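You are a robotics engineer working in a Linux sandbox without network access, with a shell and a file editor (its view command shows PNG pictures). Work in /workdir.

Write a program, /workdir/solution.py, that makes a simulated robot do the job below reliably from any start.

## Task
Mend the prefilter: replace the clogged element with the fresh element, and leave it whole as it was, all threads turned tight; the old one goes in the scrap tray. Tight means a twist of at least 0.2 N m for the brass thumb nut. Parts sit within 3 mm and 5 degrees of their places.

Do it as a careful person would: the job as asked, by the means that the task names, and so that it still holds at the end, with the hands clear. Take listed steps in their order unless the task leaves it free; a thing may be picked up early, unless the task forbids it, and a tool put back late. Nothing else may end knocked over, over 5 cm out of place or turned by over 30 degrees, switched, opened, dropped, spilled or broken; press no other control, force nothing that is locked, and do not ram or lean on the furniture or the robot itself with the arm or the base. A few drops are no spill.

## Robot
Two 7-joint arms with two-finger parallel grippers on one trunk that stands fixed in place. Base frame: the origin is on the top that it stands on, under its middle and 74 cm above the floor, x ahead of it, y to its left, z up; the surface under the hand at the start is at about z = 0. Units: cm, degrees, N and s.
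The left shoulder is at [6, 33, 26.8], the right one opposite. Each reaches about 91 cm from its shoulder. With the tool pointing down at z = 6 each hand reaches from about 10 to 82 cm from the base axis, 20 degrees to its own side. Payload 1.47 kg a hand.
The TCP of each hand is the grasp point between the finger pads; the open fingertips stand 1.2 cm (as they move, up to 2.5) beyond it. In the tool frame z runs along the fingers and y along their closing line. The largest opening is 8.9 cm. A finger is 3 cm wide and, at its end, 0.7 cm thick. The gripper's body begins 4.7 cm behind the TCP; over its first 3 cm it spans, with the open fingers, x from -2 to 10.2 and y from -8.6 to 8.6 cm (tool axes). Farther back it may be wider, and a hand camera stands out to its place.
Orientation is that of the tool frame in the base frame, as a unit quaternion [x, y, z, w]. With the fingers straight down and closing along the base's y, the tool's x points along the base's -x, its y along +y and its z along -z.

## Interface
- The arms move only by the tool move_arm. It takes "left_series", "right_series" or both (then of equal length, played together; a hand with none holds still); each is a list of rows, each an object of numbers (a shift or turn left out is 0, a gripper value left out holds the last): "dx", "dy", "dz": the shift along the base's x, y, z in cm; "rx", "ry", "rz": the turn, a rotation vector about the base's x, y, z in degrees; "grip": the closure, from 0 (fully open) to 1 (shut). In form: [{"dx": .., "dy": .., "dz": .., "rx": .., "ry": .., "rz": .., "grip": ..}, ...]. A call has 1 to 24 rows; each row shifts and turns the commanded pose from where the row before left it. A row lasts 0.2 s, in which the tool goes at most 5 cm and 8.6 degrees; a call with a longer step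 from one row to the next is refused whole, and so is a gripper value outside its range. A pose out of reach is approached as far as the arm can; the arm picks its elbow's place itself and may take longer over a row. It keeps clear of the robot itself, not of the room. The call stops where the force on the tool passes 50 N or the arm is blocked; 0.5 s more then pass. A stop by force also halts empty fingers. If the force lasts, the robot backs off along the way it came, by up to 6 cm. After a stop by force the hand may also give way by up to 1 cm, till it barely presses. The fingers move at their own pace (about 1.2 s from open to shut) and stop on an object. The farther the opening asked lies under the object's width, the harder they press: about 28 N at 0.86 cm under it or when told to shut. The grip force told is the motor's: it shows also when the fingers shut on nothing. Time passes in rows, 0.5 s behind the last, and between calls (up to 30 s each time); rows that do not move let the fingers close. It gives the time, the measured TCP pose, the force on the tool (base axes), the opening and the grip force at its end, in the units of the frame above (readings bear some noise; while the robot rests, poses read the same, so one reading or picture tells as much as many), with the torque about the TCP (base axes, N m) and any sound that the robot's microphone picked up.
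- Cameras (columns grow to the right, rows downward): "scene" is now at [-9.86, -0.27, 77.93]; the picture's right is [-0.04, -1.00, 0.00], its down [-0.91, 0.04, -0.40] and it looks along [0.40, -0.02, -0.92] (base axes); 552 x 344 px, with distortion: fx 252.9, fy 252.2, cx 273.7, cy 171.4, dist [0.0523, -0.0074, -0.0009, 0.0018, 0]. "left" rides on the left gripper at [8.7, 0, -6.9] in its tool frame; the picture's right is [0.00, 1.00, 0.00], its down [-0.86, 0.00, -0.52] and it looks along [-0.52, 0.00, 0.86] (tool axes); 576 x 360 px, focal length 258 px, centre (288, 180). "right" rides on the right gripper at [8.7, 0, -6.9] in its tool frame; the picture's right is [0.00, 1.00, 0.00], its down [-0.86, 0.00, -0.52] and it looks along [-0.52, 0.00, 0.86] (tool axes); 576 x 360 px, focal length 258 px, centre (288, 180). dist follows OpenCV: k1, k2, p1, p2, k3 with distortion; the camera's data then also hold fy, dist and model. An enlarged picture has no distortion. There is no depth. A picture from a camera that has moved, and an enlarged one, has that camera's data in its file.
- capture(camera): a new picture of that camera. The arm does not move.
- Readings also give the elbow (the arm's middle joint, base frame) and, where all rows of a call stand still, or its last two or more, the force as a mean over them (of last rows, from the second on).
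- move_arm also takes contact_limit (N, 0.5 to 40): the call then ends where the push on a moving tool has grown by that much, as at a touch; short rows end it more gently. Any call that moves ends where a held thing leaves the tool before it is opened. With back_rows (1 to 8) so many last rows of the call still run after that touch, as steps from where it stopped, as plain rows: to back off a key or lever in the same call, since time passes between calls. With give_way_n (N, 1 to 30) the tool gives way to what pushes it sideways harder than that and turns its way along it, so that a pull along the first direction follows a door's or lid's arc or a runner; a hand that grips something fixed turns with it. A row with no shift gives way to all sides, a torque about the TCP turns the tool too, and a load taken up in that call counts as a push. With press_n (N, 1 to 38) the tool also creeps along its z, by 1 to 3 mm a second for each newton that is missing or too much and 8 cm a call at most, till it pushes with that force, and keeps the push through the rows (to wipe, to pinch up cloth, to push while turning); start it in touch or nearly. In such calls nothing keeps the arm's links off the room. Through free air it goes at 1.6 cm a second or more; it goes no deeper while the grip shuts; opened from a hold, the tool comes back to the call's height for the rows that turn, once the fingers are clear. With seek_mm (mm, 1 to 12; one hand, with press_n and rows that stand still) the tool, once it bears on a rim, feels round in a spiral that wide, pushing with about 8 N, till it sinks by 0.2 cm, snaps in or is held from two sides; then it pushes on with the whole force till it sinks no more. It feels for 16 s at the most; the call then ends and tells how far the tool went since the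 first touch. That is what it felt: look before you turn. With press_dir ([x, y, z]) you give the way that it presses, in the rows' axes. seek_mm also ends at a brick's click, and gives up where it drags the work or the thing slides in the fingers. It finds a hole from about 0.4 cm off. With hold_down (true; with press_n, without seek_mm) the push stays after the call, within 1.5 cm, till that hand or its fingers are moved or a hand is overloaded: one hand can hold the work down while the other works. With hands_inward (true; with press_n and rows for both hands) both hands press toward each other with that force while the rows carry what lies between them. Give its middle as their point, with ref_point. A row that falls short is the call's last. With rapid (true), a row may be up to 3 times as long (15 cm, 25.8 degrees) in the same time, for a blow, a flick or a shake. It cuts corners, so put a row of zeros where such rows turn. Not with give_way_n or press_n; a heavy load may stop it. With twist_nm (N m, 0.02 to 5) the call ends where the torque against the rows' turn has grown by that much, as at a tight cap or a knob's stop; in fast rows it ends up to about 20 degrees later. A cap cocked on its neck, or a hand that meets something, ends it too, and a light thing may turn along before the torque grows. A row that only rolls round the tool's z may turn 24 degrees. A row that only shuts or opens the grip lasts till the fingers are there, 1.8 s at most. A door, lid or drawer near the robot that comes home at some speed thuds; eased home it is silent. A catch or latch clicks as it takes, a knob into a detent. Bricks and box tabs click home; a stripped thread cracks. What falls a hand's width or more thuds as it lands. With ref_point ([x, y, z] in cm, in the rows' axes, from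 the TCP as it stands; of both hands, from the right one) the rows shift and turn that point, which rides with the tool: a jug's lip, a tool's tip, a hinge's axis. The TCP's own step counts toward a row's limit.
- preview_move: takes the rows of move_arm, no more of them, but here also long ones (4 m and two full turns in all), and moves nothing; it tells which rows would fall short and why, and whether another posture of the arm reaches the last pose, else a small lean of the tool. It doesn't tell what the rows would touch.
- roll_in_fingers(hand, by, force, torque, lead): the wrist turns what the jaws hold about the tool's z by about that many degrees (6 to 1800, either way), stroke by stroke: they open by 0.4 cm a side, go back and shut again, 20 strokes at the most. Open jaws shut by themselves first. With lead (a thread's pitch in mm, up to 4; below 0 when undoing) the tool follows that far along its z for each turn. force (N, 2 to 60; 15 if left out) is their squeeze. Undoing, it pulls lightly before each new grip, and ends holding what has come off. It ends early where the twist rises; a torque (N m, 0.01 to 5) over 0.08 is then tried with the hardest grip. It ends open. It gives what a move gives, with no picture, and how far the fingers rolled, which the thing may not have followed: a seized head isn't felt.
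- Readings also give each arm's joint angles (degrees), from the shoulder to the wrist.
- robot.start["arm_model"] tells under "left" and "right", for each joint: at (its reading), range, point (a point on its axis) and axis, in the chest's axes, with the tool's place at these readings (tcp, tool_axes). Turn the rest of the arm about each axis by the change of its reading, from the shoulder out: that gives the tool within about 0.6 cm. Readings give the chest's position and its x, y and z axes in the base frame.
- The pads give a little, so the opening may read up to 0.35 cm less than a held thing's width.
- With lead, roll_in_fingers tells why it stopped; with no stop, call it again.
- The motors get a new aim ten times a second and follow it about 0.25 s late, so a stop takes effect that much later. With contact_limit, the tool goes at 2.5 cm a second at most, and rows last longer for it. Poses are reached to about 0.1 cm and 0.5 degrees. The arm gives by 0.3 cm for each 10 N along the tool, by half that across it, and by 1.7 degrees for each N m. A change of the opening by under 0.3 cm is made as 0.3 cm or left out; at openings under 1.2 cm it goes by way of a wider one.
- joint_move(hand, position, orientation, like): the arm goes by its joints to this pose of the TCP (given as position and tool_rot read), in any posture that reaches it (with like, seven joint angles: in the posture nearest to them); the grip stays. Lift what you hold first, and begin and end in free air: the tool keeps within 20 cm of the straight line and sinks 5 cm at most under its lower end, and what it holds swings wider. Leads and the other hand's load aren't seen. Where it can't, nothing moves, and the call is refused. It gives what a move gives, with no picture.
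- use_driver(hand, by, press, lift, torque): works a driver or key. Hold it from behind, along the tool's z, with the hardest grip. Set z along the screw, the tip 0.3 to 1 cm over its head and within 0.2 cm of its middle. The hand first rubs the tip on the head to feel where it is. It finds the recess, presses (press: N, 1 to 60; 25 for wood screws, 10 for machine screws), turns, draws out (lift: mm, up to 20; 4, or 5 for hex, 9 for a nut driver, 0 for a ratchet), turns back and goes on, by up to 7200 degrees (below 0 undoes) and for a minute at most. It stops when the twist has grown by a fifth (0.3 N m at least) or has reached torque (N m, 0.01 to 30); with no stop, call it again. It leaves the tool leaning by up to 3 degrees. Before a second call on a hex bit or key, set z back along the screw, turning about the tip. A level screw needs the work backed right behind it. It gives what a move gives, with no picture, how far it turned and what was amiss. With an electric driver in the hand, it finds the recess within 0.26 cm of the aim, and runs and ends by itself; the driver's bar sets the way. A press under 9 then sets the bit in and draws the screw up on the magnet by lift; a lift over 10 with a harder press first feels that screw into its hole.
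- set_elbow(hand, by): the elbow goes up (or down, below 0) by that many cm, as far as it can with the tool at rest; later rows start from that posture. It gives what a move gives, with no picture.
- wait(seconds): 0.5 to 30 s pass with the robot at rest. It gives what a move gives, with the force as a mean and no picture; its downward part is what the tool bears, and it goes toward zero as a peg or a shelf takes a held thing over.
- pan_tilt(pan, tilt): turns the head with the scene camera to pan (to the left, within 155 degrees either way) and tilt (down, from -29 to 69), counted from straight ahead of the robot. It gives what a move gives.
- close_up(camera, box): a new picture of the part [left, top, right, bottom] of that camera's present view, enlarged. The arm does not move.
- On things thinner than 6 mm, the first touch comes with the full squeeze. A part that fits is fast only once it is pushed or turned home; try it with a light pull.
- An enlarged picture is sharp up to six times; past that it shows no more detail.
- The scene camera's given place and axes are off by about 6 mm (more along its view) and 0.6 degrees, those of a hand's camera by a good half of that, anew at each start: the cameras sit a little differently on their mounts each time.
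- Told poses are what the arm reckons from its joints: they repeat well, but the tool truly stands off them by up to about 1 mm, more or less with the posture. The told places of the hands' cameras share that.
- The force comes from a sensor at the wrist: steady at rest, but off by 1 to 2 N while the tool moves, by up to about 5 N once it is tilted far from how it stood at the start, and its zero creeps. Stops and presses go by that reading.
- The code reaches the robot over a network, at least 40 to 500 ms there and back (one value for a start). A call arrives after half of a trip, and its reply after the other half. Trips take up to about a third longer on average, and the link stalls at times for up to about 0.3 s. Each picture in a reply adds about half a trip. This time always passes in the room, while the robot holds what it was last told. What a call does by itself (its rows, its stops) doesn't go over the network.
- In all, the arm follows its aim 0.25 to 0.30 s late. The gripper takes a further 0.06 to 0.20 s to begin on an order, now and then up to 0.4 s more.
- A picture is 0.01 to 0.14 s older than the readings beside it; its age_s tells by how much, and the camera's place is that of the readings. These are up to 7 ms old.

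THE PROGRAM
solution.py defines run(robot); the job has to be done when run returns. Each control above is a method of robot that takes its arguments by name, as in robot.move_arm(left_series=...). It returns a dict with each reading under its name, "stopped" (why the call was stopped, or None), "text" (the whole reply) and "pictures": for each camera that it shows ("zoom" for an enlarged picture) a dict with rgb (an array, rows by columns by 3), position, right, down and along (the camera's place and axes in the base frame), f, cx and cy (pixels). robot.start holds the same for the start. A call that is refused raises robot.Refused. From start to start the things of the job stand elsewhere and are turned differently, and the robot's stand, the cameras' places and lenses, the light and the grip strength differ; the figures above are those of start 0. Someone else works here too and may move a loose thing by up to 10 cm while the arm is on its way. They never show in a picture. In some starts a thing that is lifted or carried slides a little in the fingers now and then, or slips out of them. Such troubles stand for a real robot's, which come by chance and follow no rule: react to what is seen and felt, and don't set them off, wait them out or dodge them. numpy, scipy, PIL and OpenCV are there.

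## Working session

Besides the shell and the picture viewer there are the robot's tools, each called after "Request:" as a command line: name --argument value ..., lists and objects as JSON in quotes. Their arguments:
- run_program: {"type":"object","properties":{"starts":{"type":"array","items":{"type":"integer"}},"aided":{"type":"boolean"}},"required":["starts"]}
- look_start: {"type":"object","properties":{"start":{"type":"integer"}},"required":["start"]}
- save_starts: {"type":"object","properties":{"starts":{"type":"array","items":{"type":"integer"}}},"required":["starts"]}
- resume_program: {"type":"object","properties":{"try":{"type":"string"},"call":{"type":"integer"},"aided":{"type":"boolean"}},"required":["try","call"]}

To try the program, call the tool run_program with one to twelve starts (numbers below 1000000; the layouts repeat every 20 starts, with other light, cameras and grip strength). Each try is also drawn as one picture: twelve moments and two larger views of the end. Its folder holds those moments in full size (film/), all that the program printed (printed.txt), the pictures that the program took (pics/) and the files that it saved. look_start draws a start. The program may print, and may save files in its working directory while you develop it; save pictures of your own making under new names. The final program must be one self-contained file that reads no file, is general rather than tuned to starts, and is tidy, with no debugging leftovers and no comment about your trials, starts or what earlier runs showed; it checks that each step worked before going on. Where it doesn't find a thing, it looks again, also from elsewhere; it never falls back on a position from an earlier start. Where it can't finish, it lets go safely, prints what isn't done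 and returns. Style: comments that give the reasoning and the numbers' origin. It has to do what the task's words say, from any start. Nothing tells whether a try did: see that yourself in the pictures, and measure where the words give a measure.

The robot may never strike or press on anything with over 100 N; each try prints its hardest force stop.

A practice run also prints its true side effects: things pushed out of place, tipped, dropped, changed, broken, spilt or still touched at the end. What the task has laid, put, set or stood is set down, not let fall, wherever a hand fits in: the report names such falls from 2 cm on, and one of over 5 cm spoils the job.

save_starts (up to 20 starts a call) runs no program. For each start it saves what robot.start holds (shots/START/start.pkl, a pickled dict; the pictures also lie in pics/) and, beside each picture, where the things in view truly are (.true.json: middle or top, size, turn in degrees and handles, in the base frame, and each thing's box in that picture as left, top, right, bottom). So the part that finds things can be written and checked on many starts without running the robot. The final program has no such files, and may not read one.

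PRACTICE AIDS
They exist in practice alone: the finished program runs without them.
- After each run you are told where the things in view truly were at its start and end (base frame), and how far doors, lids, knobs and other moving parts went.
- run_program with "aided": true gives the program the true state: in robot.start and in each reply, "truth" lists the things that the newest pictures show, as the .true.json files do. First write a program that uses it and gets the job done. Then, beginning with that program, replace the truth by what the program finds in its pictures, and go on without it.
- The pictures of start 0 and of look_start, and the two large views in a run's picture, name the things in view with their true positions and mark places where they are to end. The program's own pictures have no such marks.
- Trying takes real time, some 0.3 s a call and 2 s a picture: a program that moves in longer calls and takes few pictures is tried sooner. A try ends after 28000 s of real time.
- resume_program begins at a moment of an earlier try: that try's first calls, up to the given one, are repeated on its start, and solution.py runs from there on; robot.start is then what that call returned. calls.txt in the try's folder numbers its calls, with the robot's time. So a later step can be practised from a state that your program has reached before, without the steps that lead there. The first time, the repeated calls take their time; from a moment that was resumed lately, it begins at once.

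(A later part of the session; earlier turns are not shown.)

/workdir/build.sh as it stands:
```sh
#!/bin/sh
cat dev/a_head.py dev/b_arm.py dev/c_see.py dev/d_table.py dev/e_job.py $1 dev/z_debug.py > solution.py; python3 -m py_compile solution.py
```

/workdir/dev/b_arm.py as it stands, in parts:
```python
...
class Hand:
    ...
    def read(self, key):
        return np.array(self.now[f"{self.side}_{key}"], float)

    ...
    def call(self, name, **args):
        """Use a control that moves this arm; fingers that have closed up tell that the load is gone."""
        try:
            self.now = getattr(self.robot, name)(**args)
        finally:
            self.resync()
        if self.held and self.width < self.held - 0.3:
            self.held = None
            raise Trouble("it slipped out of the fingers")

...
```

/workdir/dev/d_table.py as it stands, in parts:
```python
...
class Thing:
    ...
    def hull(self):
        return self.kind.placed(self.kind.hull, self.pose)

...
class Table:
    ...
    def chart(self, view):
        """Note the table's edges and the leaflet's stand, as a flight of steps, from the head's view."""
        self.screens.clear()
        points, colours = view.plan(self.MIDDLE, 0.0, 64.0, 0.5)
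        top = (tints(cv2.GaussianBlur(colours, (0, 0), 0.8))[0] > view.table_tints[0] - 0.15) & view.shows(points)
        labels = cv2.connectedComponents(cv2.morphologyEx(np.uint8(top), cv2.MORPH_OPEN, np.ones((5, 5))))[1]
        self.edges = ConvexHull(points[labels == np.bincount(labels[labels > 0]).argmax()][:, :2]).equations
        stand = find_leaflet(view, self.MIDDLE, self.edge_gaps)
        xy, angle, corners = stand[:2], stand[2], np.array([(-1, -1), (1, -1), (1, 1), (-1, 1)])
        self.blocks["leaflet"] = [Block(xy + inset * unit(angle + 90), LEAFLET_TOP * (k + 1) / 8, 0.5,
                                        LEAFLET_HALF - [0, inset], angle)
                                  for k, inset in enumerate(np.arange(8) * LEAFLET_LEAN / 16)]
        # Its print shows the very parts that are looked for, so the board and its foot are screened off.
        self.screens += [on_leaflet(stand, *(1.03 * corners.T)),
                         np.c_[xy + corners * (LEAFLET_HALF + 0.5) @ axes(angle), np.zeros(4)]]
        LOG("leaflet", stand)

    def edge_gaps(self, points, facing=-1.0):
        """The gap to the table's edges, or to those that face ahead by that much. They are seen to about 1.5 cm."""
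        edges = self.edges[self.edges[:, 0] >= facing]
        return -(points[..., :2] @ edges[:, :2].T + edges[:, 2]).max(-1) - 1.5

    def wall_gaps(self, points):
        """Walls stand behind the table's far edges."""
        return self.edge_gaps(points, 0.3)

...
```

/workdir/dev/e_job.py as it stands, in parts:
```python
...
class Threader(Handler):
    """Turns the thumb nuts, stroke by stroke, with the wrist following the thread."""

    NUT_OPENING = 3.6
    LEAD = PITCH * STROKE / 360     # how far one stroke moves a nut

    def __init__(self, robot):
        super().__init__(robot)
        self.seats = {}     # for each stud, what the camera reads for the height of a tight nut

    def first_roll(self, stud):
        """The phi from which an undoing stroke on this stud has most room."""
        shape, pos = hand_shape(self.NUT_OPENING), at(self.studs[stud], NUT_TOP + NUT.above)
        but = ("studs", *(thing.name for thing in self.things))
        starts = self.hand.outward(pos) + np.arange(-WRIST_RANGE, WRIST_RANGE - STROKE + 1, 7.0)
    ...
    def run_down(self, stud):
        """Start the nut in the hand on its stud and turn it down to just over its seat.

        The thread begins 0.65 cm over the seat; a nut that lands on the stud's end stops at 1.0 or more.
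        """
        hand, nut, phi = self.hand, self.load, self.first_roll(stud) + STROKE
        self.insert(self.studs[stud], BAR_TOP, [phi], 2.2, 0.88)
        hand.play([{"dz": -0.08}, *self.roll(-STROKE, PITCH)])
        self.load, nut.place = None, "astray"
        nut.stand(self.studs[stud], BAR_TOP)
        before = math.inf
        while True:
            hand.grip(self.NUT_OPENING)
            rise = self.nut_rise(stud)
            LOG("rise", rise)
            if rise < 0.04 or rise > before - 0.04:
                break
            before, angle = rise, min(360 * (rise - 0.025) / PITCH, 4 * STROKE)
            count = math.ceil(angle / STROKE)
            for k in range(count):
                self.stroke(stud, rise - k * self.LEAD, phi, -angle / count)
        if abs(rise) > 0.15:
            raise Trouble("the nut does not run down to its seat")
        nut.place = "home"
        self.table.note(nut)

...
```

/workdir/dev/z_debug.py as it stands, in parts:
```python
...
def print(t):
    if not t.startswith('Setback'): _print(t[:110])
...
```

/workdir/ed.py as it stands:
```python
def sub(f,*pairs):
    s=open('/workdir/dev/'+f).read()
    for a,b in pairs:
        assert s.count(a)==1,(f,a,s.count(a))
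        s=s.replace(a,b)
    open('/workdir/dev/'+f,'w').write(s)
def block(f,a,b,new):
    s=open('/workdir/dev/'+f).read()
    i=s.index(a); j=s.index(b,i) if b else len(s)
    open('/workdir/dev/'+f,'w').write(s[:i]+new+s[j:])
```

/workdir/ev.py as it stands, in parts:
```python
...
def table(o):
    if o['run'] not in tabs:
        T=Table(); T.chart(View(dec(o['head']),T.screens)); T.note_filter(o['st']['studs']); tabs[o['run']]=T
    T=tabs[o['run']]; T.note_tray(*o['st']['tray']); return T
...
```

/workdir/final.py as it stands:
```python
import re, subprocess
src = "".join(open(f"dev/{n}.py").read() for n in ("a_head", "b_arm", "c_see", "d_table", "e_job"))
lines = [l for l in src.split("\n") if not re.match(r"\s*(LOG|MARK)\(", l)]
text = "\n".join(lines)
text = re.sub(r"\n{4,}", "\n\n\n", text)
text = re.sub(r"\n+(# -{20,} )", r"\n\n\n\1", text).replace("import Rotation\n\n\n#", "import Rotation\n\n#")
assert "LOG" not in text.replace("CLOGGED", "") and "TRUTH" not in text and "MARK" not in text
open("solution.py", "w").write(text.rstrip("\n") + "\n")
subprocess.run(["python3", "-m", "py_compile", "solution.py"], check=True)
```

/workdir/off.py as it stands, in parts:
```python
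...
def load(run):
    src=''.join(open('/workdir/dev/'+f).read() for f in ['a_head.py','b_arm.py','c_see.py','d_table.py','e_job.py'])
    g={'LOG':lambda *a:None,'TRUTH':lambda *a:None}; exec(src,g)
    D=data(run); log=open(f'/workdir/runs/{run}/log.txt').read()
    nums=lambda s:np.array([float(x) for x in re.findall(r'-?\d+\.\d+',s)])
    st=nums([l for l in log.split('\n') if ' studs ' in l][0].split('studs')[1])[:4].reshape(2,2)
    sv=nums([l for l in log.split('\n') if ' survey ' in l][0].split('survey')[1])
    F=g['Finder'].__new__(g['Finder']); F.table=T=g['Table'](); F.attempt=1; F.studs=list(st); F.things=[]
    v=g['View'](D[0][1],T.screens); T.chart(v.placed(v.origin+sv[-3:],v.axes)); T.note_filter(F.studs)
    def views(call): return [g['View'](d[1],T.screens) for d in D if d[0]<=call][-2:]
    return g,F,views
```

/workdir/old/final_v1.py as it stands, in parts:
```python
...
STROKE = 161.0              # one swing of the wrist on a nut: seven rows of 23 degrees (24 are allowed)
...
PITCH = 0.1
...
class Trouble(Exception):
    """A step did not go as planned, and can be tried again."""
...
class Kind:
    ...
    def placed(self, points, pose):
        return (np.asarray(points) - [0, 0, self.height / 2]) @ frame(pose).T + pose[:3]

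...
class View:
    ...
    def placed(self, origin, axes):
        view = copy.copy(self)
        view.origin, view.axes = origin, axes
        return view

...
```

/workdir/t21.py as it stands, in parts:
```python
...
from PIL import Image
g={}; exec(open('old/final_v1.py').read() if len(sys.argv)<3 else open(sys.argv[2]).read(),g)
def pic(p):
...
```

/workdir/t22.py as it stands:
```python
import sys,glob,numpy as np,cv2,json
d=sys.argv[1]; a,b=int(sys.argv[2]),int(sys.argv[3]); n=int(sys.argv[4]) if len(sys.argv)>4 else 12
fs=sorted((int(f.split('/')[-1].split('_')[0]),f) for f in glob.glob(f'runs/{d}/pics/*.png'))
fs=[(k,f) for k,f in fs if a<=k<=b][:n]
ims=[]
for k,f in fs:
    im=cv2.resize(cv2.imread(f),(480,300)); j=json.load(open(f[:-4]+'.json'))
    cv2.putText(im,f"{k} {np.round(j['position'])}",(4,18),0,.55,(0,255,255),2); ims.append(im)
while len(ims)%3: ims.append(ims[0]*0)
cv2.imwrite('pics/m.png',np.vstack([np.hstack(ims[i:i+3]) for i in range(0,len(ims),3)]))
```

View /workdir/pics/m.png

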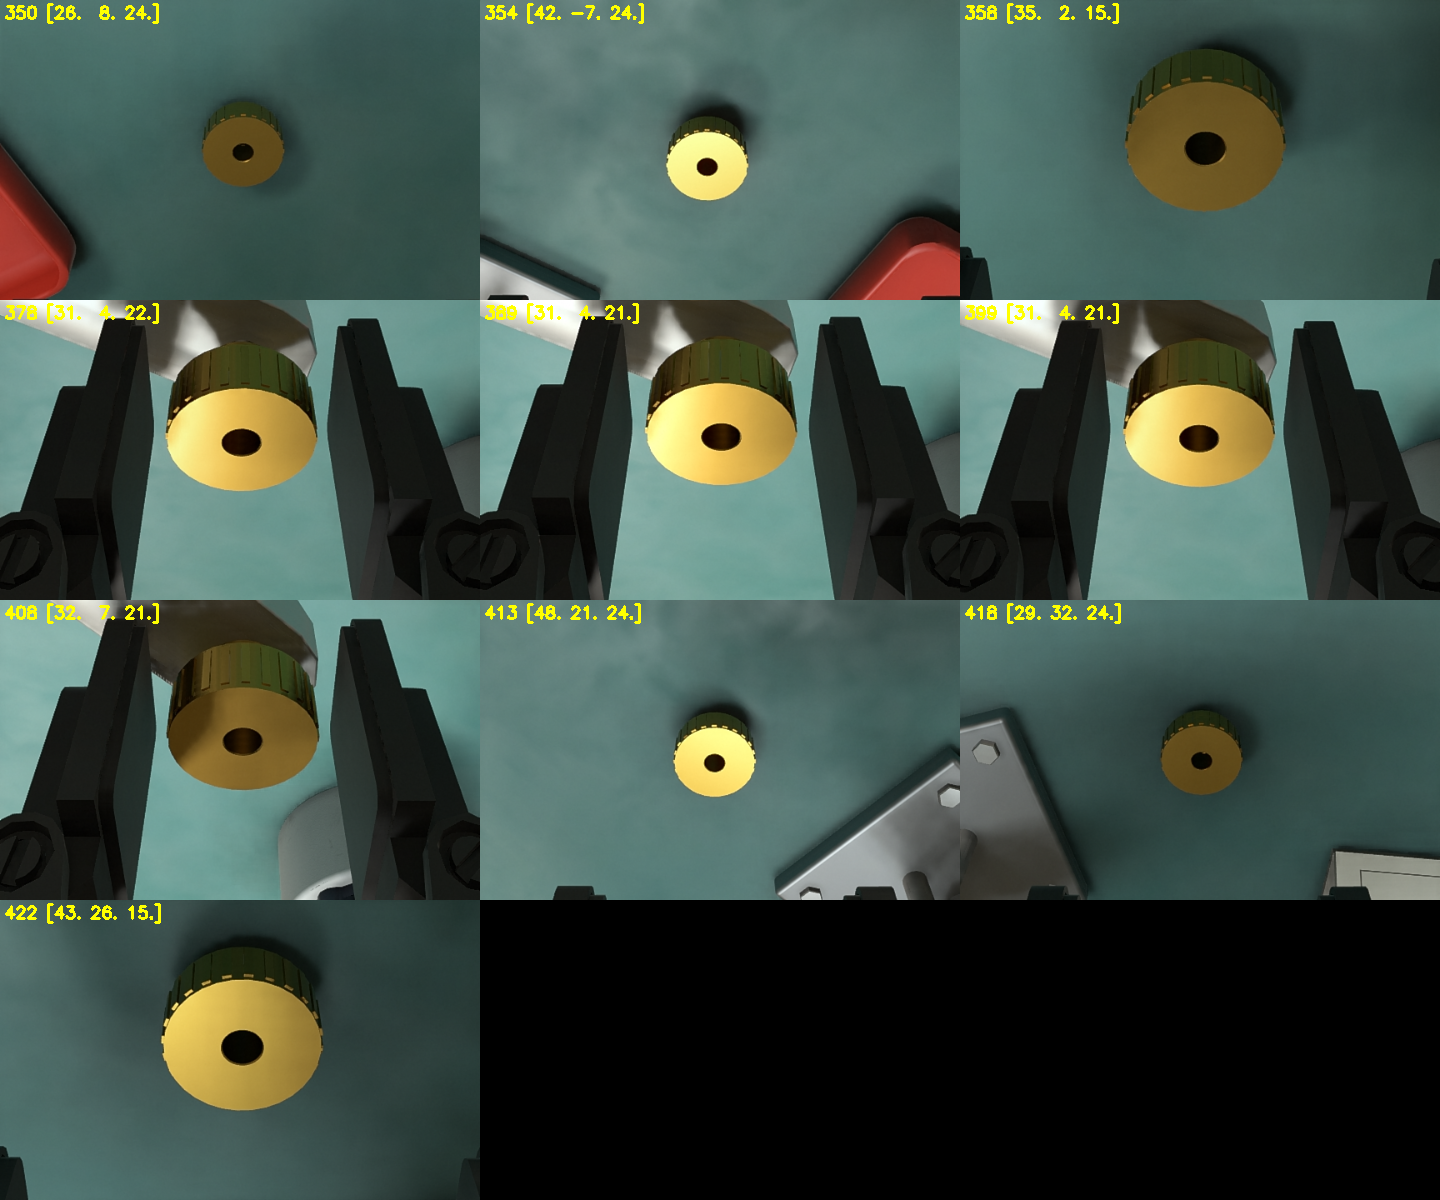

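```bash
cd /workdir && sed -n '284,304p' runs/038_start100/calls.txt | tr '\n' ';'; cat > solution.py <<'EOF'
def run(robot):
    print(robot.start["text"][:1500])
EOF
python3 t22.py 038_start100 300 358 9
```

```text
284 542.8 s move_arm;285 543.7 s move_arm;286 548.0 s move_arm;287 548.1 s close_up;288 549.2 s move_arm;289 550.9 s move_arm;290 551.8 s move_arm;291 552.6 s move_arm;292 553.5 s move_arm;293 554.4 s move_arm;294 556.9 s move_arm;295 558.3 s move_arm;296 560.3 s move_arm;297 562.0 s move_arm;298 564.8 s move_arm;299 566.1 s move_arm;300 568.9 s move_arm;301 569.3 s preview_move;302 570.2 s move_arm;303 572.3 s move_arm;304 572.4 s close_up;
```

View /workdir/pics/m.png

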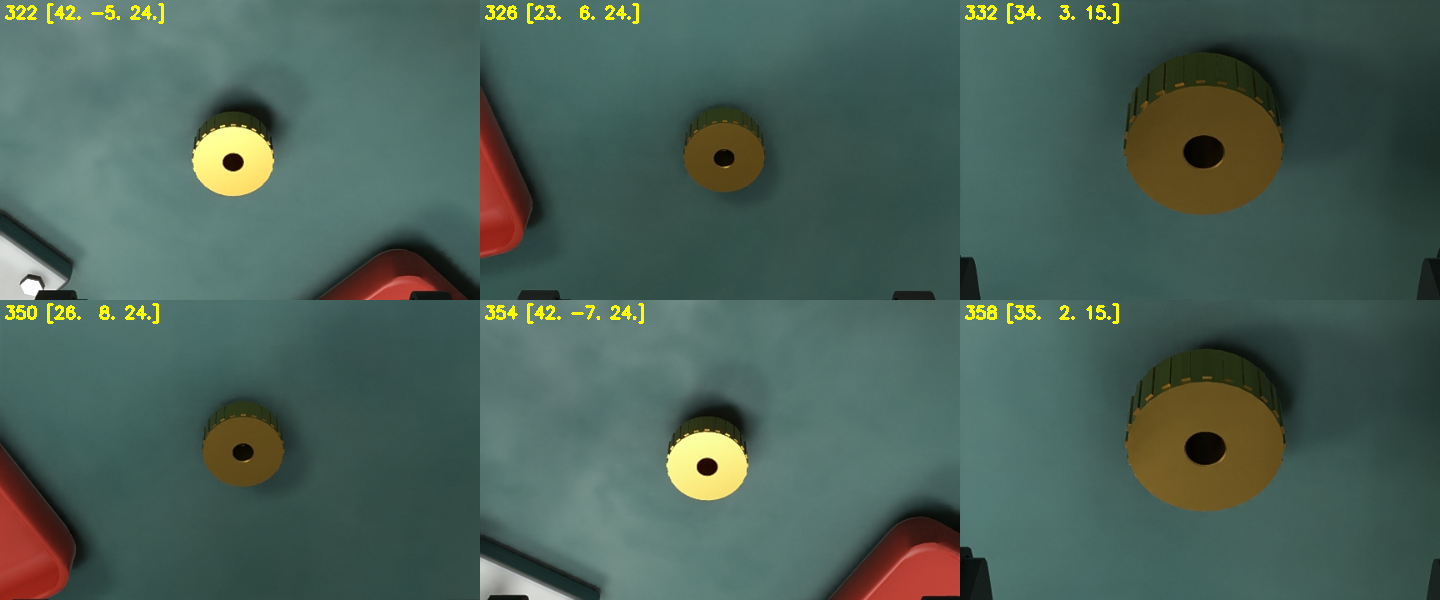

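Request:
resume_program --try "038_start100" --call 296

```text
start 100: the program ran to its end; ended at 560 s after 0 calls; force stops 1, the hardest at 50 N; side effects: none; picture: runs/041_start100/film.png
truly, at the start (base frame, cm): fresh element middle [31.3, 3.0, 2.5], turned 113.0 degrees; filter cover middle [26.5, 10.2, 7.7], turned -135.0 degrees; brass thumb nut middle [29.9, 13.6, 12.3], turned -135.0 degrees; brass thumb nut middle [23.1, 6.9, 12.3], turned -135.0 degrees; clogged element middle [26.5, 10.2, 6.5], turned -135.0 degrees; scrap top [17.3, -11.7, 0.4], turned -135.0 degrees; leaflet middle [65.2, 19.3, 13.3], turned -156.0 degrees; scrap tray middle [17.3, -11.7, 1.1], turned -135.0 degrees
truly, at the end (base frame, cm): fresh element middle [26.5, 10.2, 6.5], turned -141.0 degrees; filter cover middle [26.5, 10.2, 7.7], turned -135.0 degrees; brass thumb nut middle [35.4, 21.1, 0.9], turned -150.0 degrees; brass thumb nut middle [28.8, -3.6, 1.1], turned -133.0 degrees; clogged element middle [17.4, -11.5, 2.9], turned -54.0 degrees; scrap top [17.3, -11.6, 0.4], turned -135.0 degrees; scrap tray middle [17.3, -11.6, 1.1], turned -135.0 degrees; leaflet middle [65.2, 19.3, 13.3], turned -156.0 degrees
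time: 560.3
left_position: [-21.92, 77.94, 32.0]
left_tool_rot: [0.485, 0.875, -0.001, 0.0]
left_wrist_force: [-0.2, 0.2, 0.2]
left_ft_torque: [-0.02, -0.02, -0.01]
left_gripper_width: 8.89
left_finger_force: 0.0
left_joint angles: [-117.7, 10.1, -4.6, 89.5, 0.7, 80.5, -0.3]
left_elbow: [0.78, 41.91, 54.7]
right_position: [29.6, -4.37, 4.9]
right_tool_rot: [0.879, 0.476, -0.005, 0.0]
right_wrist_force: [-1.0, 0.0, 0.2]
right_ft_torque: [-0.02, -0.14, -0.02]
right_gripper_width: 2.52
right_finger_force: 0.1
right_joint angles: [53.6, 2.2, -3.2, 148.8, 0.8, 29.5, -7.2]
right_elbow: [10.01, -27.99, 55.9]
right joints allow a turn about the tool's z of: [180.0, -160.0]
chest position: [-0.0, -0.0, 26.78]
chest axes: [[1.0, 0.0, 0.0], [0.0, 1.0, 0.0], [0.0, 0.0, 1.0]]
head pan, tilt: [8.1, 62.1]
stops so far: 1, the hardest at 50 N
stopped in row 7 (right hand): the force on the tool passed its limit at 50 N (the readings are from after the stop); the commanded pose is now the measured one
```

Request:
resume_program --try "038_start100" --call 295

```text
start 100: the program ran to its end; ended at 558 s after 0 calls; force stops 0; side effects: sf nut is still touched; picture: runs/042_start100/film.png
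truly, at the start (base frame, cm): fresh element middle [31.3, 3.0, 2.5], turned 113.0 degrees; filter cover middle [26.5, 10.2, 7.7], turned -135.0 degrees; brass thumb nut middle [29.9, 13.6, 12.3], turned -135.0 degrees; brass thumb nut middle [23.1, 6.9, 12.3], turned -135.0 degrees; clogged element middle [26.5, 10.2, 6.5], turned -135.0 degrees; scrap top [17.3, -11.7, 0.4], turned -135.0 degrees; leaflet middle [65.2, 19.3, 13.3], turned -156.0 degrees; scrap tray middle [17.3, -11.7, 1.1], turned -135.0 degrees
truly, at the end (base frame, cm): fresh element middle [26.5, 10.2, 6.5], turned -141.0 degrees; filter cover middle [26.5, 10.2, 7.7], turned -135.0 degrees; brass thumb nut middle [35.4, 21.1, 0.9], turned -150.0 degrees; brass thumb nut middle [29.4, -4.4, 0.9], turned -136.0 degrees; clogged element middle [17.4, -11.5, 2.9], turned -54.0 degrees; scrap top [17.3, -11.6, 0.4], turned -135.0 degrees; scrap tray middle [17.3, -11.6, 1.1], turned -135.0 degrees; leaflet middle [65.2, 19.3, 13.3], turned -156.0 degrees
time: 558.3
left_position: [-21.92, 77.94, 32.0]
left_tool_rot: [0.485, 0.875, -0.001, 0.0]
left_wrist_force: [0.0, 0.3, 0.2]
left_mean force: [-0.14, 0.24, 0.11]
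left_ft_torque: [-0.04, 0.0, -0.01]
left_gripper_width: 8.89
left_finger_force: 0.0
left_joint angles: [-117.7, 10.1, -4.6, 89.5, 0.7, 80.5, -0.3]
left_elbow: [0.81, 41.91, 54.7]
right_position: [29.64, -4.22, 2.81]
right_tool_rot: [0.879, 0.477, -0.003, -0.001]
right_wrist_force: [-0.8, 0.0, 0.5]
right_mean force: [-0.76, -0.13, 0.55]
right_ft_torque: [-0.03, -0.11, -0.02]
right_gripper_width: 2.52
right_finger_force: 27.9
right_joint angles: [53.8, 6.1, -3.2, 149.0, 1.4, 25.2, -7.6]
right_elbow: [11.2, -26.38, 55.42]
right joints allow a turn about the tool's z of: [190.0, -170.0]
chest position: [-0.0, -0.0, 26.78]
chest axes: [[1.0, 0.0, 0.0], [0.0, 1.0, 0.0], [0.0, 0.0, 1.0]]
head pan, tilt: [8.1, 62.1]
```

```bash
cd /workdir && cat > e2.py <<'EOF'
from ed import *
sub('d_table.py',
 ('''        self.edges = ConvexHull(points[labels == np.bincount(labels[labels > 0]).argmax()][:, :2]).equations
''','''        hull = ConvexHull(points[labels == np.bincount(labels[labels > 0]).argmax()][:, :2])
        # The short sides of the outline only round off corners, where an arm or the leaflet hides the table.
        self.edges = hull.equations[np.linalg.norm(np.diff(hull.points[hull.simplices], axis=1)[:, 0], axis=1) > 8.0]
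'''))
sub('b_arm.py',
 ('''fingers that have closed up tell that the load is gone."""''','''fingers that have closed up or gone slack have lost their load."""'''),
 ('''        if self.held and self.width < self.held - 0.3:''','''        if self.held and (self.width < self.held - 0.3 or self.read("finger_force") < 2.0):'''))
sub('e_job.py',
 ('''    LEAD = PITCH * STROKE / 360     # how far one stroke moves a nut
''','''    LEAD = PITCH * STROKE / 360     # how far one stroke moves a nut
    SEATED = 0.25                   # within the 3 mm asked for; the cover rocks by 1 mm between the nuts
'''),
 ('''        if abs(rise) > 0.15:
            raise Trouble("the nut does not run''','''        if abs(rise) > self.SEATED:
            raise Trouble("the nut does not run'''),
 ('''        if abs(rise) > 0.15:
            raise Trouble("a nut is not''','''        if abs(rise) > self.SEATED:
            raise Trouble("a nut is not'''))
EOF
python3 e2.py && python3 final.py && awk 'length>120 {print FNR": "length": "$0}' solution.py
cat > t23.py <<'EOF'
import json,glob,sys,numpy as np,cv2
from PIL import Image
np.set_printoptions(precision=1,suppress=True,linewidth=200)
rng=np.random.default_rng(0)
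G=[]
for src in ('old/final_v1.py','solution.py'):
    g={}; exec(open(src).read(),g); g['find_leaflet']=lambda *a:np.array([60,10,-45.]); G.append(g)
seen=set(); W=np.array([[-3,-48.],[20,-30],[40,-20],[45,30],[50,60]]); P=np.array([[10,10.],[20,40],[-5,-20],[30,-25]])
for d in sorted(glob.glob('runs/0[23]*'))[::-1]:
    s=d.split('start')[1]
    ps=sorted(glob.glob(d+'/pics/0[01][0-9]_scene.png'))
    if s in seen or len(ps)<2: continue
    seen.add(s); p=ps[1]
    j=json.load(open(p[:-4]+'.json')); j['rgb']=np.array(Image.open(p).convert('RGB'))
    R=[[],[]]
    for k in range(20):
        sh=rng.uniform(-.25,.25,2)
        for g,r in zip(G,R):
            T=g['Table'](); v=g['View'](j,T.screens); v=v.placed(v.origin+[*sh,0],v.axes); T.chart(v)
            r.append(np.r_[T.wall_gaps(W),T.edge_gaps(P)])
    R=np.array(R)
    print(s.rjust(3),R[0,:,0].min().round(1),R[1,:,:3].min(0),R[1,:,:3].max(0),'max gain',(R[1]-R[0]).max(0))
EOF
python3 t23.py
```

```text
109 13.5 [14.3 11.6  4.7] [15.3 12.   5.2] max gain [1.4 0.  0.  0.  0.  0.  0.  0.  0. ]
100 17.1 [17.1 13.7  6.6] [17.9 14.4  7.3] max gain [0. 0. 0. 0. 0. 0. 0. 0. 0.]
108 16.7 [16.7 13.7  6.5] [17.9 14.4  7.1] max gain [0. 0. 0. 0. 0. 0. 0. 0. 0.]
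107 18.7 [18.7 15.   7.6] [19.3 15.5  8.3] max gain [0.4 0.  0.  0.  0.  0.  0.  0.  0. ]
106 10.1 [16.8 13.9  7. ] [17.9 14.4  7.3] max gain [7.6 0.  0.  0.  0.  0.  0.  0.  0. ]
105 11.2 [17.8 15.1  8. ] [19.4 15.8  8.8] max gain [8.1 0.  0.  0.  0.7 0.  0.  0.  0. ]
104 9.7 [16.5 13.   5.8] [17.1 13.3  6.3] max gain [7.2 0.  0.  0.  0.  0.  0.  0.  0. ]
103 13.9 [17.4 14.8  8. ] [18.4 15.3  8.4] max gain [4.4 0.  0.  0.  0.  0.  0.  0.  0. ]
102 17.9 [17.9 14.4  7. ] [18.7 14.8  7.5] max gain [0.4 0.  0.  0.  0.  0.  0.  0.  0. ]
101 18.1 [18.1 14.8  7.7] [18.7 15.2  8.3] max gain [0.  0.  0.  0.  0.  0.1 0.  0.  0. ]
 31 11.8 [15.5 12.7  5.9] [16.9 13.3  6.3] max gain [4.7 0.  0.  0.  0.  0.  0.  0.  0. ]
 19 14.2 [18.7 15.1  7.7] [19.4 15.5  8.3] max gain [5.2 0.  0.  0.  0.4 0.  0.  0.  0. ]
 18 18.3 [18.3 14.8  7.7] [18.8 15.1  8. ] max gain [0.1 0.  0.  0.  0.  0.  0.  0.  0. ]
 17 17.5 [17.5 15.1  8. ] [19.  15.5  8.6] max gain [1.3 0.  0.  0.  0.  0.  0.  0.  0. ]
 16 17.9 [17.9 14.4  7.3] [18.5 14.8  7.7] max gain [0. 0. 0. 0. 0. 0. 0. 0. 0.]
 14 11.2 [18.3 14.8  7.7] [18.8 15.1  8. ] max gain [7.5 0.  0.  0.  0.  0.  0.  0.  0. ]
 24 15.8 [15.8 12.2  4.9] [16.4 12.6  5.3] max gain [0.3 0.  0.  0.  0.  0.  0.  0.  0. ]
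 13 17.2 [17.2 13.6  6.4] [17.8 14.   6.8] max gain [0.2 0.  0.  0.  0.  0.  0.  0.  0. ]
 27 18.7 [18.7 15.   7.8] [19.3 15.5  8.3] max gain [0.2 0.  0.  0.  0.  0.  0.  0.  0. ]
 12 16.5 [16.5 13.   5.7] [17.7 13.7  6.3] max gain [0.4 0.  0.  0.  0.  0.  0.  0.  0. ]
 29 13.6 [17.6 14.1  7. ] [18.3 14.8  7.7] max gain [4.4 0.  0.  0.  0.  0.1 0.  0.  0. ]
 28 17.9 [17.9 15.2  8.4] [19.2 15.9  9.1] max gain [0.  0.  0.  0.  0.1 0.  0.  0.1 0. ]
 26 17.2 [17.2 13.7  6.6] [17.8 14.1  7. ] max gain [0.2 0.  0.  0.  0.  0.  0.  0.  0. ]
 25 16.0 [17.8 15.2  8.3] [18.8 15.6  8.7] max gain [2.4 0.  0.  0.  0.1 0.  0.  0.  0. ]
 22 14.7 [15.2 12.4  5.6] [16.  12.9  6.1] max gain [1.2 0.  0.  0.  0.  0.  0.  0.  0. ]
  3 16.1 [16.1 13.6  6.6] [17.6 14.1  7. ] max gain [0.  0.  0.  0.  0.  0.  0.  0.1 0. ]
 21 18.3 [18.3 14.8  7.7] [19.1 15.5  8.4] max gain [0.1 0.  0.  0.  0.  0.  0.  0.  0. ]
 15 17.4 [17.4 14.1  7. ] [17.9 14.4  7.3] max gain [0. 0. 0. 0. 0. 0. 0. 0. 0.]
 10 11.2 [17.4 14.7  7.7] [18.7 15.2  8.3] max gain [7.4 0.  0.  0.  0.  0.  0.  0.  0. ]
  1 15.4 [17.9 14.4  7.1] [18.3 14.8  7.7] max gain [2.9 0.  0.  0.  0.  0.  0.  0.  0. ]
  0 16.3 [16.3 13.   6.1] [16.9 13.4  6.6] max gain [0. 0. 0. 0. 0. 0. 0. 0. 0.]
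 45 10.8 [17.4 14.8  7.7] [19.  15.5  8.4] max gain [8. 0. 0. 0. 0. 0. 0. 0. 0.]
 44 16.0 [17.2 14.2  7.4] [17.7 14.6  7.9] max gain [1.6 0.  0.  0.  0.  0.  0.  0.  0. ]
 42 16.4 [16.4 14.1  7. ] [17.9 14.5  7.6] max gain [0. 0. 0. 0. 0. 0. 0. 0. 0.]
 39 17.1 [17.1 14.4  7.3] [18.3 15.   8. ] max gain [0. 0. 0. 0. 0. 0. 0. 0. 0.]
 38 10.8 [18.1 14.8  7.7] [19.  15.5  8.4] max gain [7.9 0.  0.  0.  0.  0.1 0.  0.1 0. ]
 36 17.9 [17.9 14.4  7.1] [18.8 15.   7.8] max gain [0.2 0.  0.  0.  0.  0.  0.  0.  0. ]
 35 12.1 [19.7 16.2  9.1] [20.7 16.9  9.6] max gain [8.2 0.  0.  0.  0.  0.  0.  0.  0. ]
 34 15.4 [16.6 13.9  7.2] [17.7 14.5  7.7] max gain [1.9 0.  0.  0.  0.1 0.1 0.  0.  0. ]
 33 13.5 [17.4 14.1  7. ] [17.9 14.5  7.6] max gain [4.5 0.  0.  0.  0.  0.  0.  0.  0. ]
 32 12.9 [17.2 13.6  6.3] [17.8 14.   6.7] max gain [4.9 0.  0.  0.  0.  0.1 0.  0.  0. ]
```

```bash
cd /workdir && cp solution.py old/final_v2.py && ./build.sh && for f in runs/03[2-9]*/log.txt; do echo -n "$(basename $(dirname $f)): "; grep " twist " $f | awk '{printf "%s ", $(NF-1)}'; echo; done | awk 'NF>1' | tail -32
```

```text
032_start28: 0.03 0.05 0.30 0.28 
032_start29: 0.24 0.20 0.27 0.27 
032_start31: 0.21 0.22 0.30 0.20 0.29 0.28 
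034_start13: 0.31 0.35 0.31 0.30 
034_start31: 0.32 0.27 0.29 0.30 
036_start13: 0.02 0.30 0.29 0.32 
036_start14: 0.21 0.27 0.26 0.28 
036_start24: 0.25 0.27 0.25 0.29 
037_start14: 0.27 0.26 0.26 0.25 
037_start16: 0.24 0.23 0.22 0.30 
037_start17: 0.24 0.25 0.27 0.24 
037_start18: 0.24 0.20 0.26 0.26 
037_start19: 0.03 0.24 0.19 0.25 0.24 0.23 
039_start100: 0.02 0.02 0.24 0.10 0.25 0.25 
039_start109: 0.26 0.27 0.25 0.28 
```

Request:
run_program --starts '[210,211,212,213,214,215,216,217,218,219,220,221]' --aided true

```text
start 210: the program ran to its end; ended at 1105 s after 532 calls; force stops 0; side effects: none; picture: runs/043_start210/film.png
truly, at the start (base frame, cm): fresh element middle [11.3, 10.2, 2.5], turned 146.0 degrees; filter cover middle [33.6, 17.3, 7.7], turned -135.0 degrees; brass thumb nut middle [37.0, 20.7, 12.3], turned -135.0 degrees; brass thumb nut middle [30.2, 13.9, 12.3], turned -135.0 degrees; clogged element middle [33.6, 17.3, 6.5], turned -135.0 degrees; scrap top [24.4, -4.6, 0.4], turned -135.0 degrees; leaflet middle [56.4, 13.6, 13.3], turned -149.0 degrees; scrap tray middle [24.4, -4.6, 1.1], turned -135.0 degrees
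truly, at the end (base frame, cm): fresh element middle [33.6, 17.3, 6.5], turned 119.0 degrees; filter cover middle [33.6, 17.4, 7.7], turned -135.0 degrees; brass thumb nut middle [37.0, 20.7, 12.3], turned -67.0 degrees; brass thumb nut middle [30.2, 13.9, 12.3], turned -139.0 degrees; clogged element middle [24.6, -4.5, 2.9], turned -63.0 degrees; scrap top [24.4, -4.6, 0.4], turned -135.0 degrees; scrap tray middle [24.4, -4.6, 1.1], turned -135.0 degrees
The filter is mended.

start 211: the program ran to its end; ended at 964 s after 519 calls; force stops 0; side effects: none; picture: runs/043_start211/film.png
truly, at the start (base frame, cm): fresh element middle [14.8, 10.8, 2.5], turned 179.0 degrees; filter cover middle [26.5, 10.2, 7.7], turned -135.0 degrees; brass thumb nut middle [29.9, 13.6, 12.3], turned -135.0 degrees; brass thumb nut middle [23.1, 6.9, 12.3], turned -135.0 degrees; clogged element middle [26.5, 10.2, 6.5], turned -135.0 degrees; scrap top [17.3, -11.7, 0.4], turned -135.0 degrees; leaflet middle [50.9, 6.6, 13.3], turned -127.0 degrees; scrap tray middle [17.3, -11.7, 1.1], turned -135.0 degrees
truly, at the end (base frame, cm): fresh element middle [26.5, 10.2, 6.5], turned 101.0 degrees; filter cover middle [26.6, 10.3, 7.7], turned -135.0 degrees; brass thumb nut middle [29.9, 13.6, 12.3], turned -79.0 degrees; brass thumb nut middle [23.1, 6.9, 12.3], turned -46.0 degrees; clogged element middle [17.4, -11.5, 2.9], turned -58.0 degrees; scrap top [17.3, -11.6, 0.4], turned -135.0 degrees; scrap tray middle [17.3, -11.6, 1.1], turned -135.0 degrees; leaflet middle [50.9, 6.6, 13.3], turned -127.0 degrees
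The filter is mended.

start 212: the program ran to its end; ended at 1527 s after 959 calls; force stops 0; side effects: none; picture: runs/043_start212/film.png
truly, at the start (base frame, cm): fresh element middle [12.1, 1.3, 2.5], turned 31.0 degrees; filter cover middle [26.5, 10.3, 7.7], turned -135.0 degrees; brass thumb nut middle [29.9, 13.6, 12.3], turned -135.0 degrees; brass thumb nut middle [23.1, 6.9, 12.3], turned -135.0 degrees; clogged element middle [26.5, 10.3, 6.5], turned -135.0 degrees; scrap top [17.3, -11.7, 0.4], turned -135.0 degrees; leaflet middle [51.0, 1.1, 13.3], turned -138.0 degrees; scrap tray middle [17.3, -11.7, 1.1], turned -135.0 degrees
truly, at the end (base frame, cm): fresh element middle [26.6, 10.3, 6.5], turned -128.0 degrees; filter cover middle [35.8, 22.6, 3.7], turned -170.0 degrees; brass thumb nut middle [41.4, 15.2, 0.9], turned -85.0 degrees; brass thumb nut middle [31.1, 21.8, 8.3], turned -84.0 degrees; clogged element middle [17.5, -11.3, 2.9], turned -56.0 degrees; scrap top [17.3, -11.6, 0.4], turned -135.0 degrees; leaflet middle [51.0, 1.1, 13.3], turned -138.0 degrees; scrap tray middle [17.3, -11.6, 1.1], turned -135.0 degrees
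Not done: fit the cover; fit the first nut; fit the second nut; tighten the nuts; see that the clogged element

start 213: the program ran to its end; ended at 1070 s after 581 calls; force stops 0; side effects: none; picture: runs/043_start213/film.png
truly, at the start (base frame, cm): fresh element middle [37.7, 16.0, 2.5], turned 89.0 degrees; filter cover middle [26.5, 10.2, 7.7], turned -135.0 degrees; brass thumb nut middle [29.9, 13.6, 12.3], turned -135.0 degrees; brass thumb nut middle [23.1, 6.9, 12.3], turned -135.0 degrees; clogged element middle [26.5, 10.2, 6.5], turned -135.0 degrees; scrap top [21.1, -6.0, 0.4], turned 110.0 degrees; leaflet middle [65.3, 15.3, 13.3], turned -139.0 degrees; scrap tray middle [21.1, -6.0, 1.1], turned 110.0 degrees
truly, at the end (base frame, cm): fresh element middle [26.5, 10.3, 6.5], turned 116.0 degrees; filter cover middle [26.6, 10.3, 7.7], turned -136.0 degrees; brass thumb nut middle [29.9, 13.6, 12.3], turned -91.0 degrees; brass thumb nut middle [23.1, 6.9, 12.3], turned 7.0 degrees; clogged element middle [21.2, -6.0, 2.9], turned -179.0 degrees; scrap top [21.1, -6.0, 0.4], turned 110.0 degrees; scrap tray middle [21.1, -6.0, 1.1], turned 110.0 degrees
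The filter is mended.

start 214: the program ran to its end; ended at 2245 s after 1113 calls; force stops 1, the hardest at 54 N; side effects: none; picture: runs/043_start214/film.png
truly, at the start (base frame, cm): fresh element middle [13.0, 13.1, 2.5], turned 52.0 degrees; filter cover middle [26.5, 10.2, 7.7], turned -135.0 degrees; brass thumb nut middle [29.9, 13.6, 12.3], turned -135.0 degrees; brass thumb nut middle [23.1, 6.9, 12.3], turned -135.0 degrees; clogged element middle [26.5, 10.2, 6.5], turned -135.0 degrees; scrap top [17.3, -11.7, 0.4], turned -135.0 degrees; scrap tray middle [17.3, -11.7, 1.1], turned -135.0 degrees
truly, at the end (base frame, cm): fresh element middle [26.5, 10.3, 6.5], turned 51.0 degrees; filter cover middle [26.5, 10.2, 7.7], turned -135.0 degrees; brass thumb nut middle [29.9, 13.6, 12.3], turned 123.0 degrees; brass thumb nut middle [23.1, 6.9, 12.3], turned 172.0 degrees; clogged element middle [17.4, -11.6, 2.9], turned -58.0 degrees; scrap top [17.3, -11.6, 0.4], turned -135.0 degrees; scrap tray middle [17.3, -11.6, 1.1], turned -135.0 degrees
The filter is mended.

start 215: the program ran to its end; ended at 1035 s after 501 calls; force stops 0; side effects: none; picture: runs/043_start215/film.png
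truly, at the start (base frame, cm): fresh element middle [19.3, 12.0, 2.5], turned -70.0 degrees; filter cover middle [23.0, 6.7, 7.7], turned -135.0 degrees; brass thumb nut middle [26.4, 10.1, 12.3], turned -135.0 degrees; brass thumb nut middle [19.6, 3.3, 12.3], turned -135.0 degrees; clogged element middle [23.0, 6.7, 6.5], turned -135.0 degrees; scrap top [13.8, -15.2, 0.4], turned -135.0 degrees; leaflet middle [49.8, 6.3, 13.3], turned -130.0 degrees; scrap tray middle [13.8, -15.2, 1.1], turned -135.0 degrees
truly, at the end (base frame, cm): fresh element middle [23.0, 6.6, 6.5], turned -137.0 degrees; filter cover middle [22.9, 6.7, 7.7], turned -135.0 degrees; brass thumb nut middle [26.4, 10.1, 12.3], turned -49.0 degrees; brass thumb nut middle [19.6, 3.3, 12.3], turned -87.0 degrees; clogged element middle [14.1, -15.7, 2.9], turned -82.0 degrees; scrap top [13.8, -15.2, 0.4], turned -135.0 degrees; leaflet middle [49.8, 6.3, 13.3], turned -130.0 degrees; scrap tray middle [13.8, -15.2, 1.1], turned -135.0 degrees
The filter is mended.

start 216: the program ran to its end; ended at 785 s after 461 calls; force stops 0; side effects: none; picture: runs/043_start216/film.png
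truly, at the start (base frame, cm): fresh element middle [32.7, 2.3, 2.5], turned -5.0 degrees; filter cover middle [23.0, 6.7, 7.7], turned -135.0 degrees; brass thumb nut middle [26.4, 10.1, 12.3], turned -135.0 degrees; brass thumb nut middle [19.6, 3.3, 12.3], turned -135.0 degrees; clogged element middle [23.0, 6.7, 6.5], turned -135.0 degrees; scrap top [12.7, -6.8, 0.4], turned -43.0 degrees; leaflet middle [57.1, 4.5, 13.3], turned -139.0 degrees; scrap tray middle [12.7, -6.8, 1.1], turned -43.0 degrees
truly, at the end (base frame, cm): fresh element middle [32.7, 2.3, 2.5], turned -5.0 degrees; filter cover middle [23.0, 6.7, 7.7], turned -135.0 degrees; brass thumb nut middle [26.4, 10.1, 12.3], turned -135.0 degrees; brass thumb nut middle [14.2, -12.1, 1.3], turned -97.0 degrees; clogged element middle [23.0, 6.7, 6.5], turned -135.0 degrees; scrap top [12.7, -7.5, 0.4], turned -47.0 degrees
Not done: take the first nut off; take the second nut off; take the cover off; put the clogged element in the

start 217: the program ran to its end; ended at 926 s after 516 calls; force stops 0; side effects: none; picture: runs/043_start217/film.png
truly, at the start (base frame, cm): fresh element middle [19.1, 15.4, 2.5], turned -136.0 degrees; filter cover middle [26.5, 10.2, 7.7], turned -135.0 degrees; brass thumb nut middle [29.9, 13.6, 12.3], turned -135.0 degrees; brass thumb nut middle [23.1, 6.9, 12.3], turned -135.0 degrees; clogged element middle [26.5, 10.2, 6.5], turned -135.0 degrees; scrap top [18.7, -6.6, 0.4], turned 45.0 degrees; scrap tray middle [18.7, -6.6, 1.1], turned 45.0 degrees; leaflet middle [59.7, 10.3, 13.3], turned -139.0 degrees
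truly, at the end (base frame, cm): fresh element middle [26.5, 10.3, 6.5], turned 149.0 degrees; filter cover middle [26.6, 10.3, 7.7], turned -135.0 degrees; brass thumb nut middle [29.9, 13.6, 12.3], turned -60.0 degrees; brass thumb nut middle [23.1, 6.9, 12.3], turned 41.0 degrees; clogged element middle [18.8, -6.4, 2.9], turned -55.0 degrees; scrap top [18.7, -6.6, 0.4], turned 45.0 degrees; scrap tray middle [18.7, -6.6, 1.1], turned 45.0 degrees
The filter is mended.

start 218: the program ran to its end; ended at 1027 s after 514 calls; force stops 0; side effects: none; picture: runs/043_start218/film.png
truly, at the start (base frame, cm): fresh element middle [30.4, -3.7, 2.5], turned -151.0 degrees; filter cover middle [26.5, 10.3, 7.7], turned -135.0 degrees; brass thumb nut middle [29.9, 13.6, 12.3], turned -135.0 degrees; brass thumb nut middle [23.1, 6.9, 12.3], turned -135.0 degrees; clogged element middle [26.5, 10.3, 6.5], turned -135.0 degrees; scrap top [17.3, -11.7, 0.4], turned -135.0 degrees; scrap tray middle [17.3, -11.7, 1.1], turned -135.0 degrees; leaflet middle [60.9, 18.6, 13.3], turned -123.0 degrees
truly, at the end (base frame, cm): fresh element middle [26.5, 10.2, 6.5], turned -84.0 degrees; filter cover middle [26.5, 10.3, 7.7], turned -135.0 degrees; brass thumb nut middle [29.9, 13.6, 12.3], turned -92.0 degrees; brass thumb nut middle [23.1, 6.9, 12.3], turned -41.0 degrees; clogged element middle [17.4, -11.5, 2.9], turned -58.0 degrees; scrap top [17.3, -11.6, 0.4], turned -135.0 degrees; scrap tray middle [17.3, -11.6, 1.1], turned -135.0 degrees
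The filter is mended.

start 219: the program ran to its end; ended at 1514 s after 797 calls; force stops 0; side effects: none; picture: runs/043_start219/film.png
truly, at the start (base frame, cm): fresh element middle [27.4, 19.3, 2.5], turned 139.0 degrees; filter cover middle [30.1, 13.8, 7.7], turned -135.0 degrees; brass thumb nut middle [33.4, 17.2, 12.3], turned -135.0 degrees; brass thumb nut middle [26.7, 10.4, 12.3], turned -135.0 degrees; clogged element middle [30.1, 13.8, 6.5], turned -135.0 degrees; scrap top [20.9, -8.1, 0.4], turned -135.0 degrees; leaflet middle [69.5, 18.2, 13.3], turned -129.0 degrees; scrap tray middle [20.9, -8.1, 1.1], turned -135.0 degrees
truly, at the end (base frame, cm): fresh element middle [30.1, 13.8, 6.5], turned 85.0 degrees; filter cover middle [30.1, 13.8, 7.7], turned -135.0 degrees; brass thumb nut middle [33.4, 17.2, 12.3], turned 33.0 degrees; brass thumb nut middle [26.7, 10.4, 12.3], turned -25.0 degrees; clogged element middle [20.6, -7.9, 2.9], turned -53.0 degrees; scrap top [21.0, -8.1, 0.4], turned -135.0 degrees; scrap tray middle [21.0, -8.1, 1.1], turned -135.0 degrees
The filter is mended.

start 220: the program ran to its end; ended at 1142 s after 600 calls; force stops 0; side effects: none; picture: runs/043_start220/film.png
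truly, at the start (base frame, cm): fresh element middle [31.3, 3.0, 2.5], turned 113.0 degrees; filter cover middle [26.5, 10.2, 7.7], turned -135.0 degrees; brass thumb nut middle [29.9, 13.6, 12.3], turned -135.0 degrees; brass thumb nut middle [23.1, 6.9, 12.3], turned -135.0 degrees; clogged element middle [26.5, 10.2, 6.5], turned -135.0 degrees; scrap top [17.3, -11.7, 0.4], turned -135.0 degrees; scrap tray middle [17.3, -11.7, 1.1], turned -135.0 degrees
truly, at the end (base frame, cm): fresh element middle [26.5, 10.2, 6.5], turned -144.0 degrees; filter cover middle [26.5, 10.3, 7.7], turned -135.0 degrees; brass thumb nut middle [29.9, 13.6, 12.3], turned 13.0 degrees; brass thumb nut middle [23.1, 6.9, 12.3], turned -75.0 degrees; clogged element middle [17.4, -11.5, 2.9], turned -58.0 degrees; scrap top [17.3, -11.7, 0.4], turned -135.0 degrees; scrap tray middle [17.3, -11.7, 1.1], turned -135.0 degrees
The filter is mended.

start 221: the program ran to its end; ended at 900 s after 507 calls; force stops 0; side effects: none; picture: runs/043_start221/film.png
truly, at the start (base frame, cm): fresh element middle [19.2, 19.4, 2.5], turned 123.0 degrees; filter cover middle [26.5, 10.3, 7.7], turned -135.0 degrees; brass thumb nut middle [29.9, 13.6, 12.3], turned -135.0 degrees; brass thumb nut middle [23.1, 6.9, 12.3], turned -135.0 degrees; clogged element middle [26.5, 10.3, 6.5], turned -135.0 degrees; scrap top [17.3, -11.7, 0.4], turned -135.0 degrees; leaflet middle [66.2, 17.6, 13.3], turned -120.0 degrees
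truly, at the end (base frame, cm): fresh element middle [26.5, 10.3, 6.5], turned 98.0 degrees; filter cover middle [26.6, 10.3, 7.7], turned -135.0 degrees; brass thumb nut middle [29.9, 13.6, 12.3], turned -74.0 degrees; brass thumb nut middle [23.1, 6.9, 12.3], turned -61.0 degrees; clogged element middle [17.2, -11.5, 2.9], turned -57.0 degrees; scrap top [17.3, -11.7, 0.4], turned -135.0 degrees; scrap tray middle [17.3, -11.7, 1.1], turned -135.0 degrees
The filter is mended.
```

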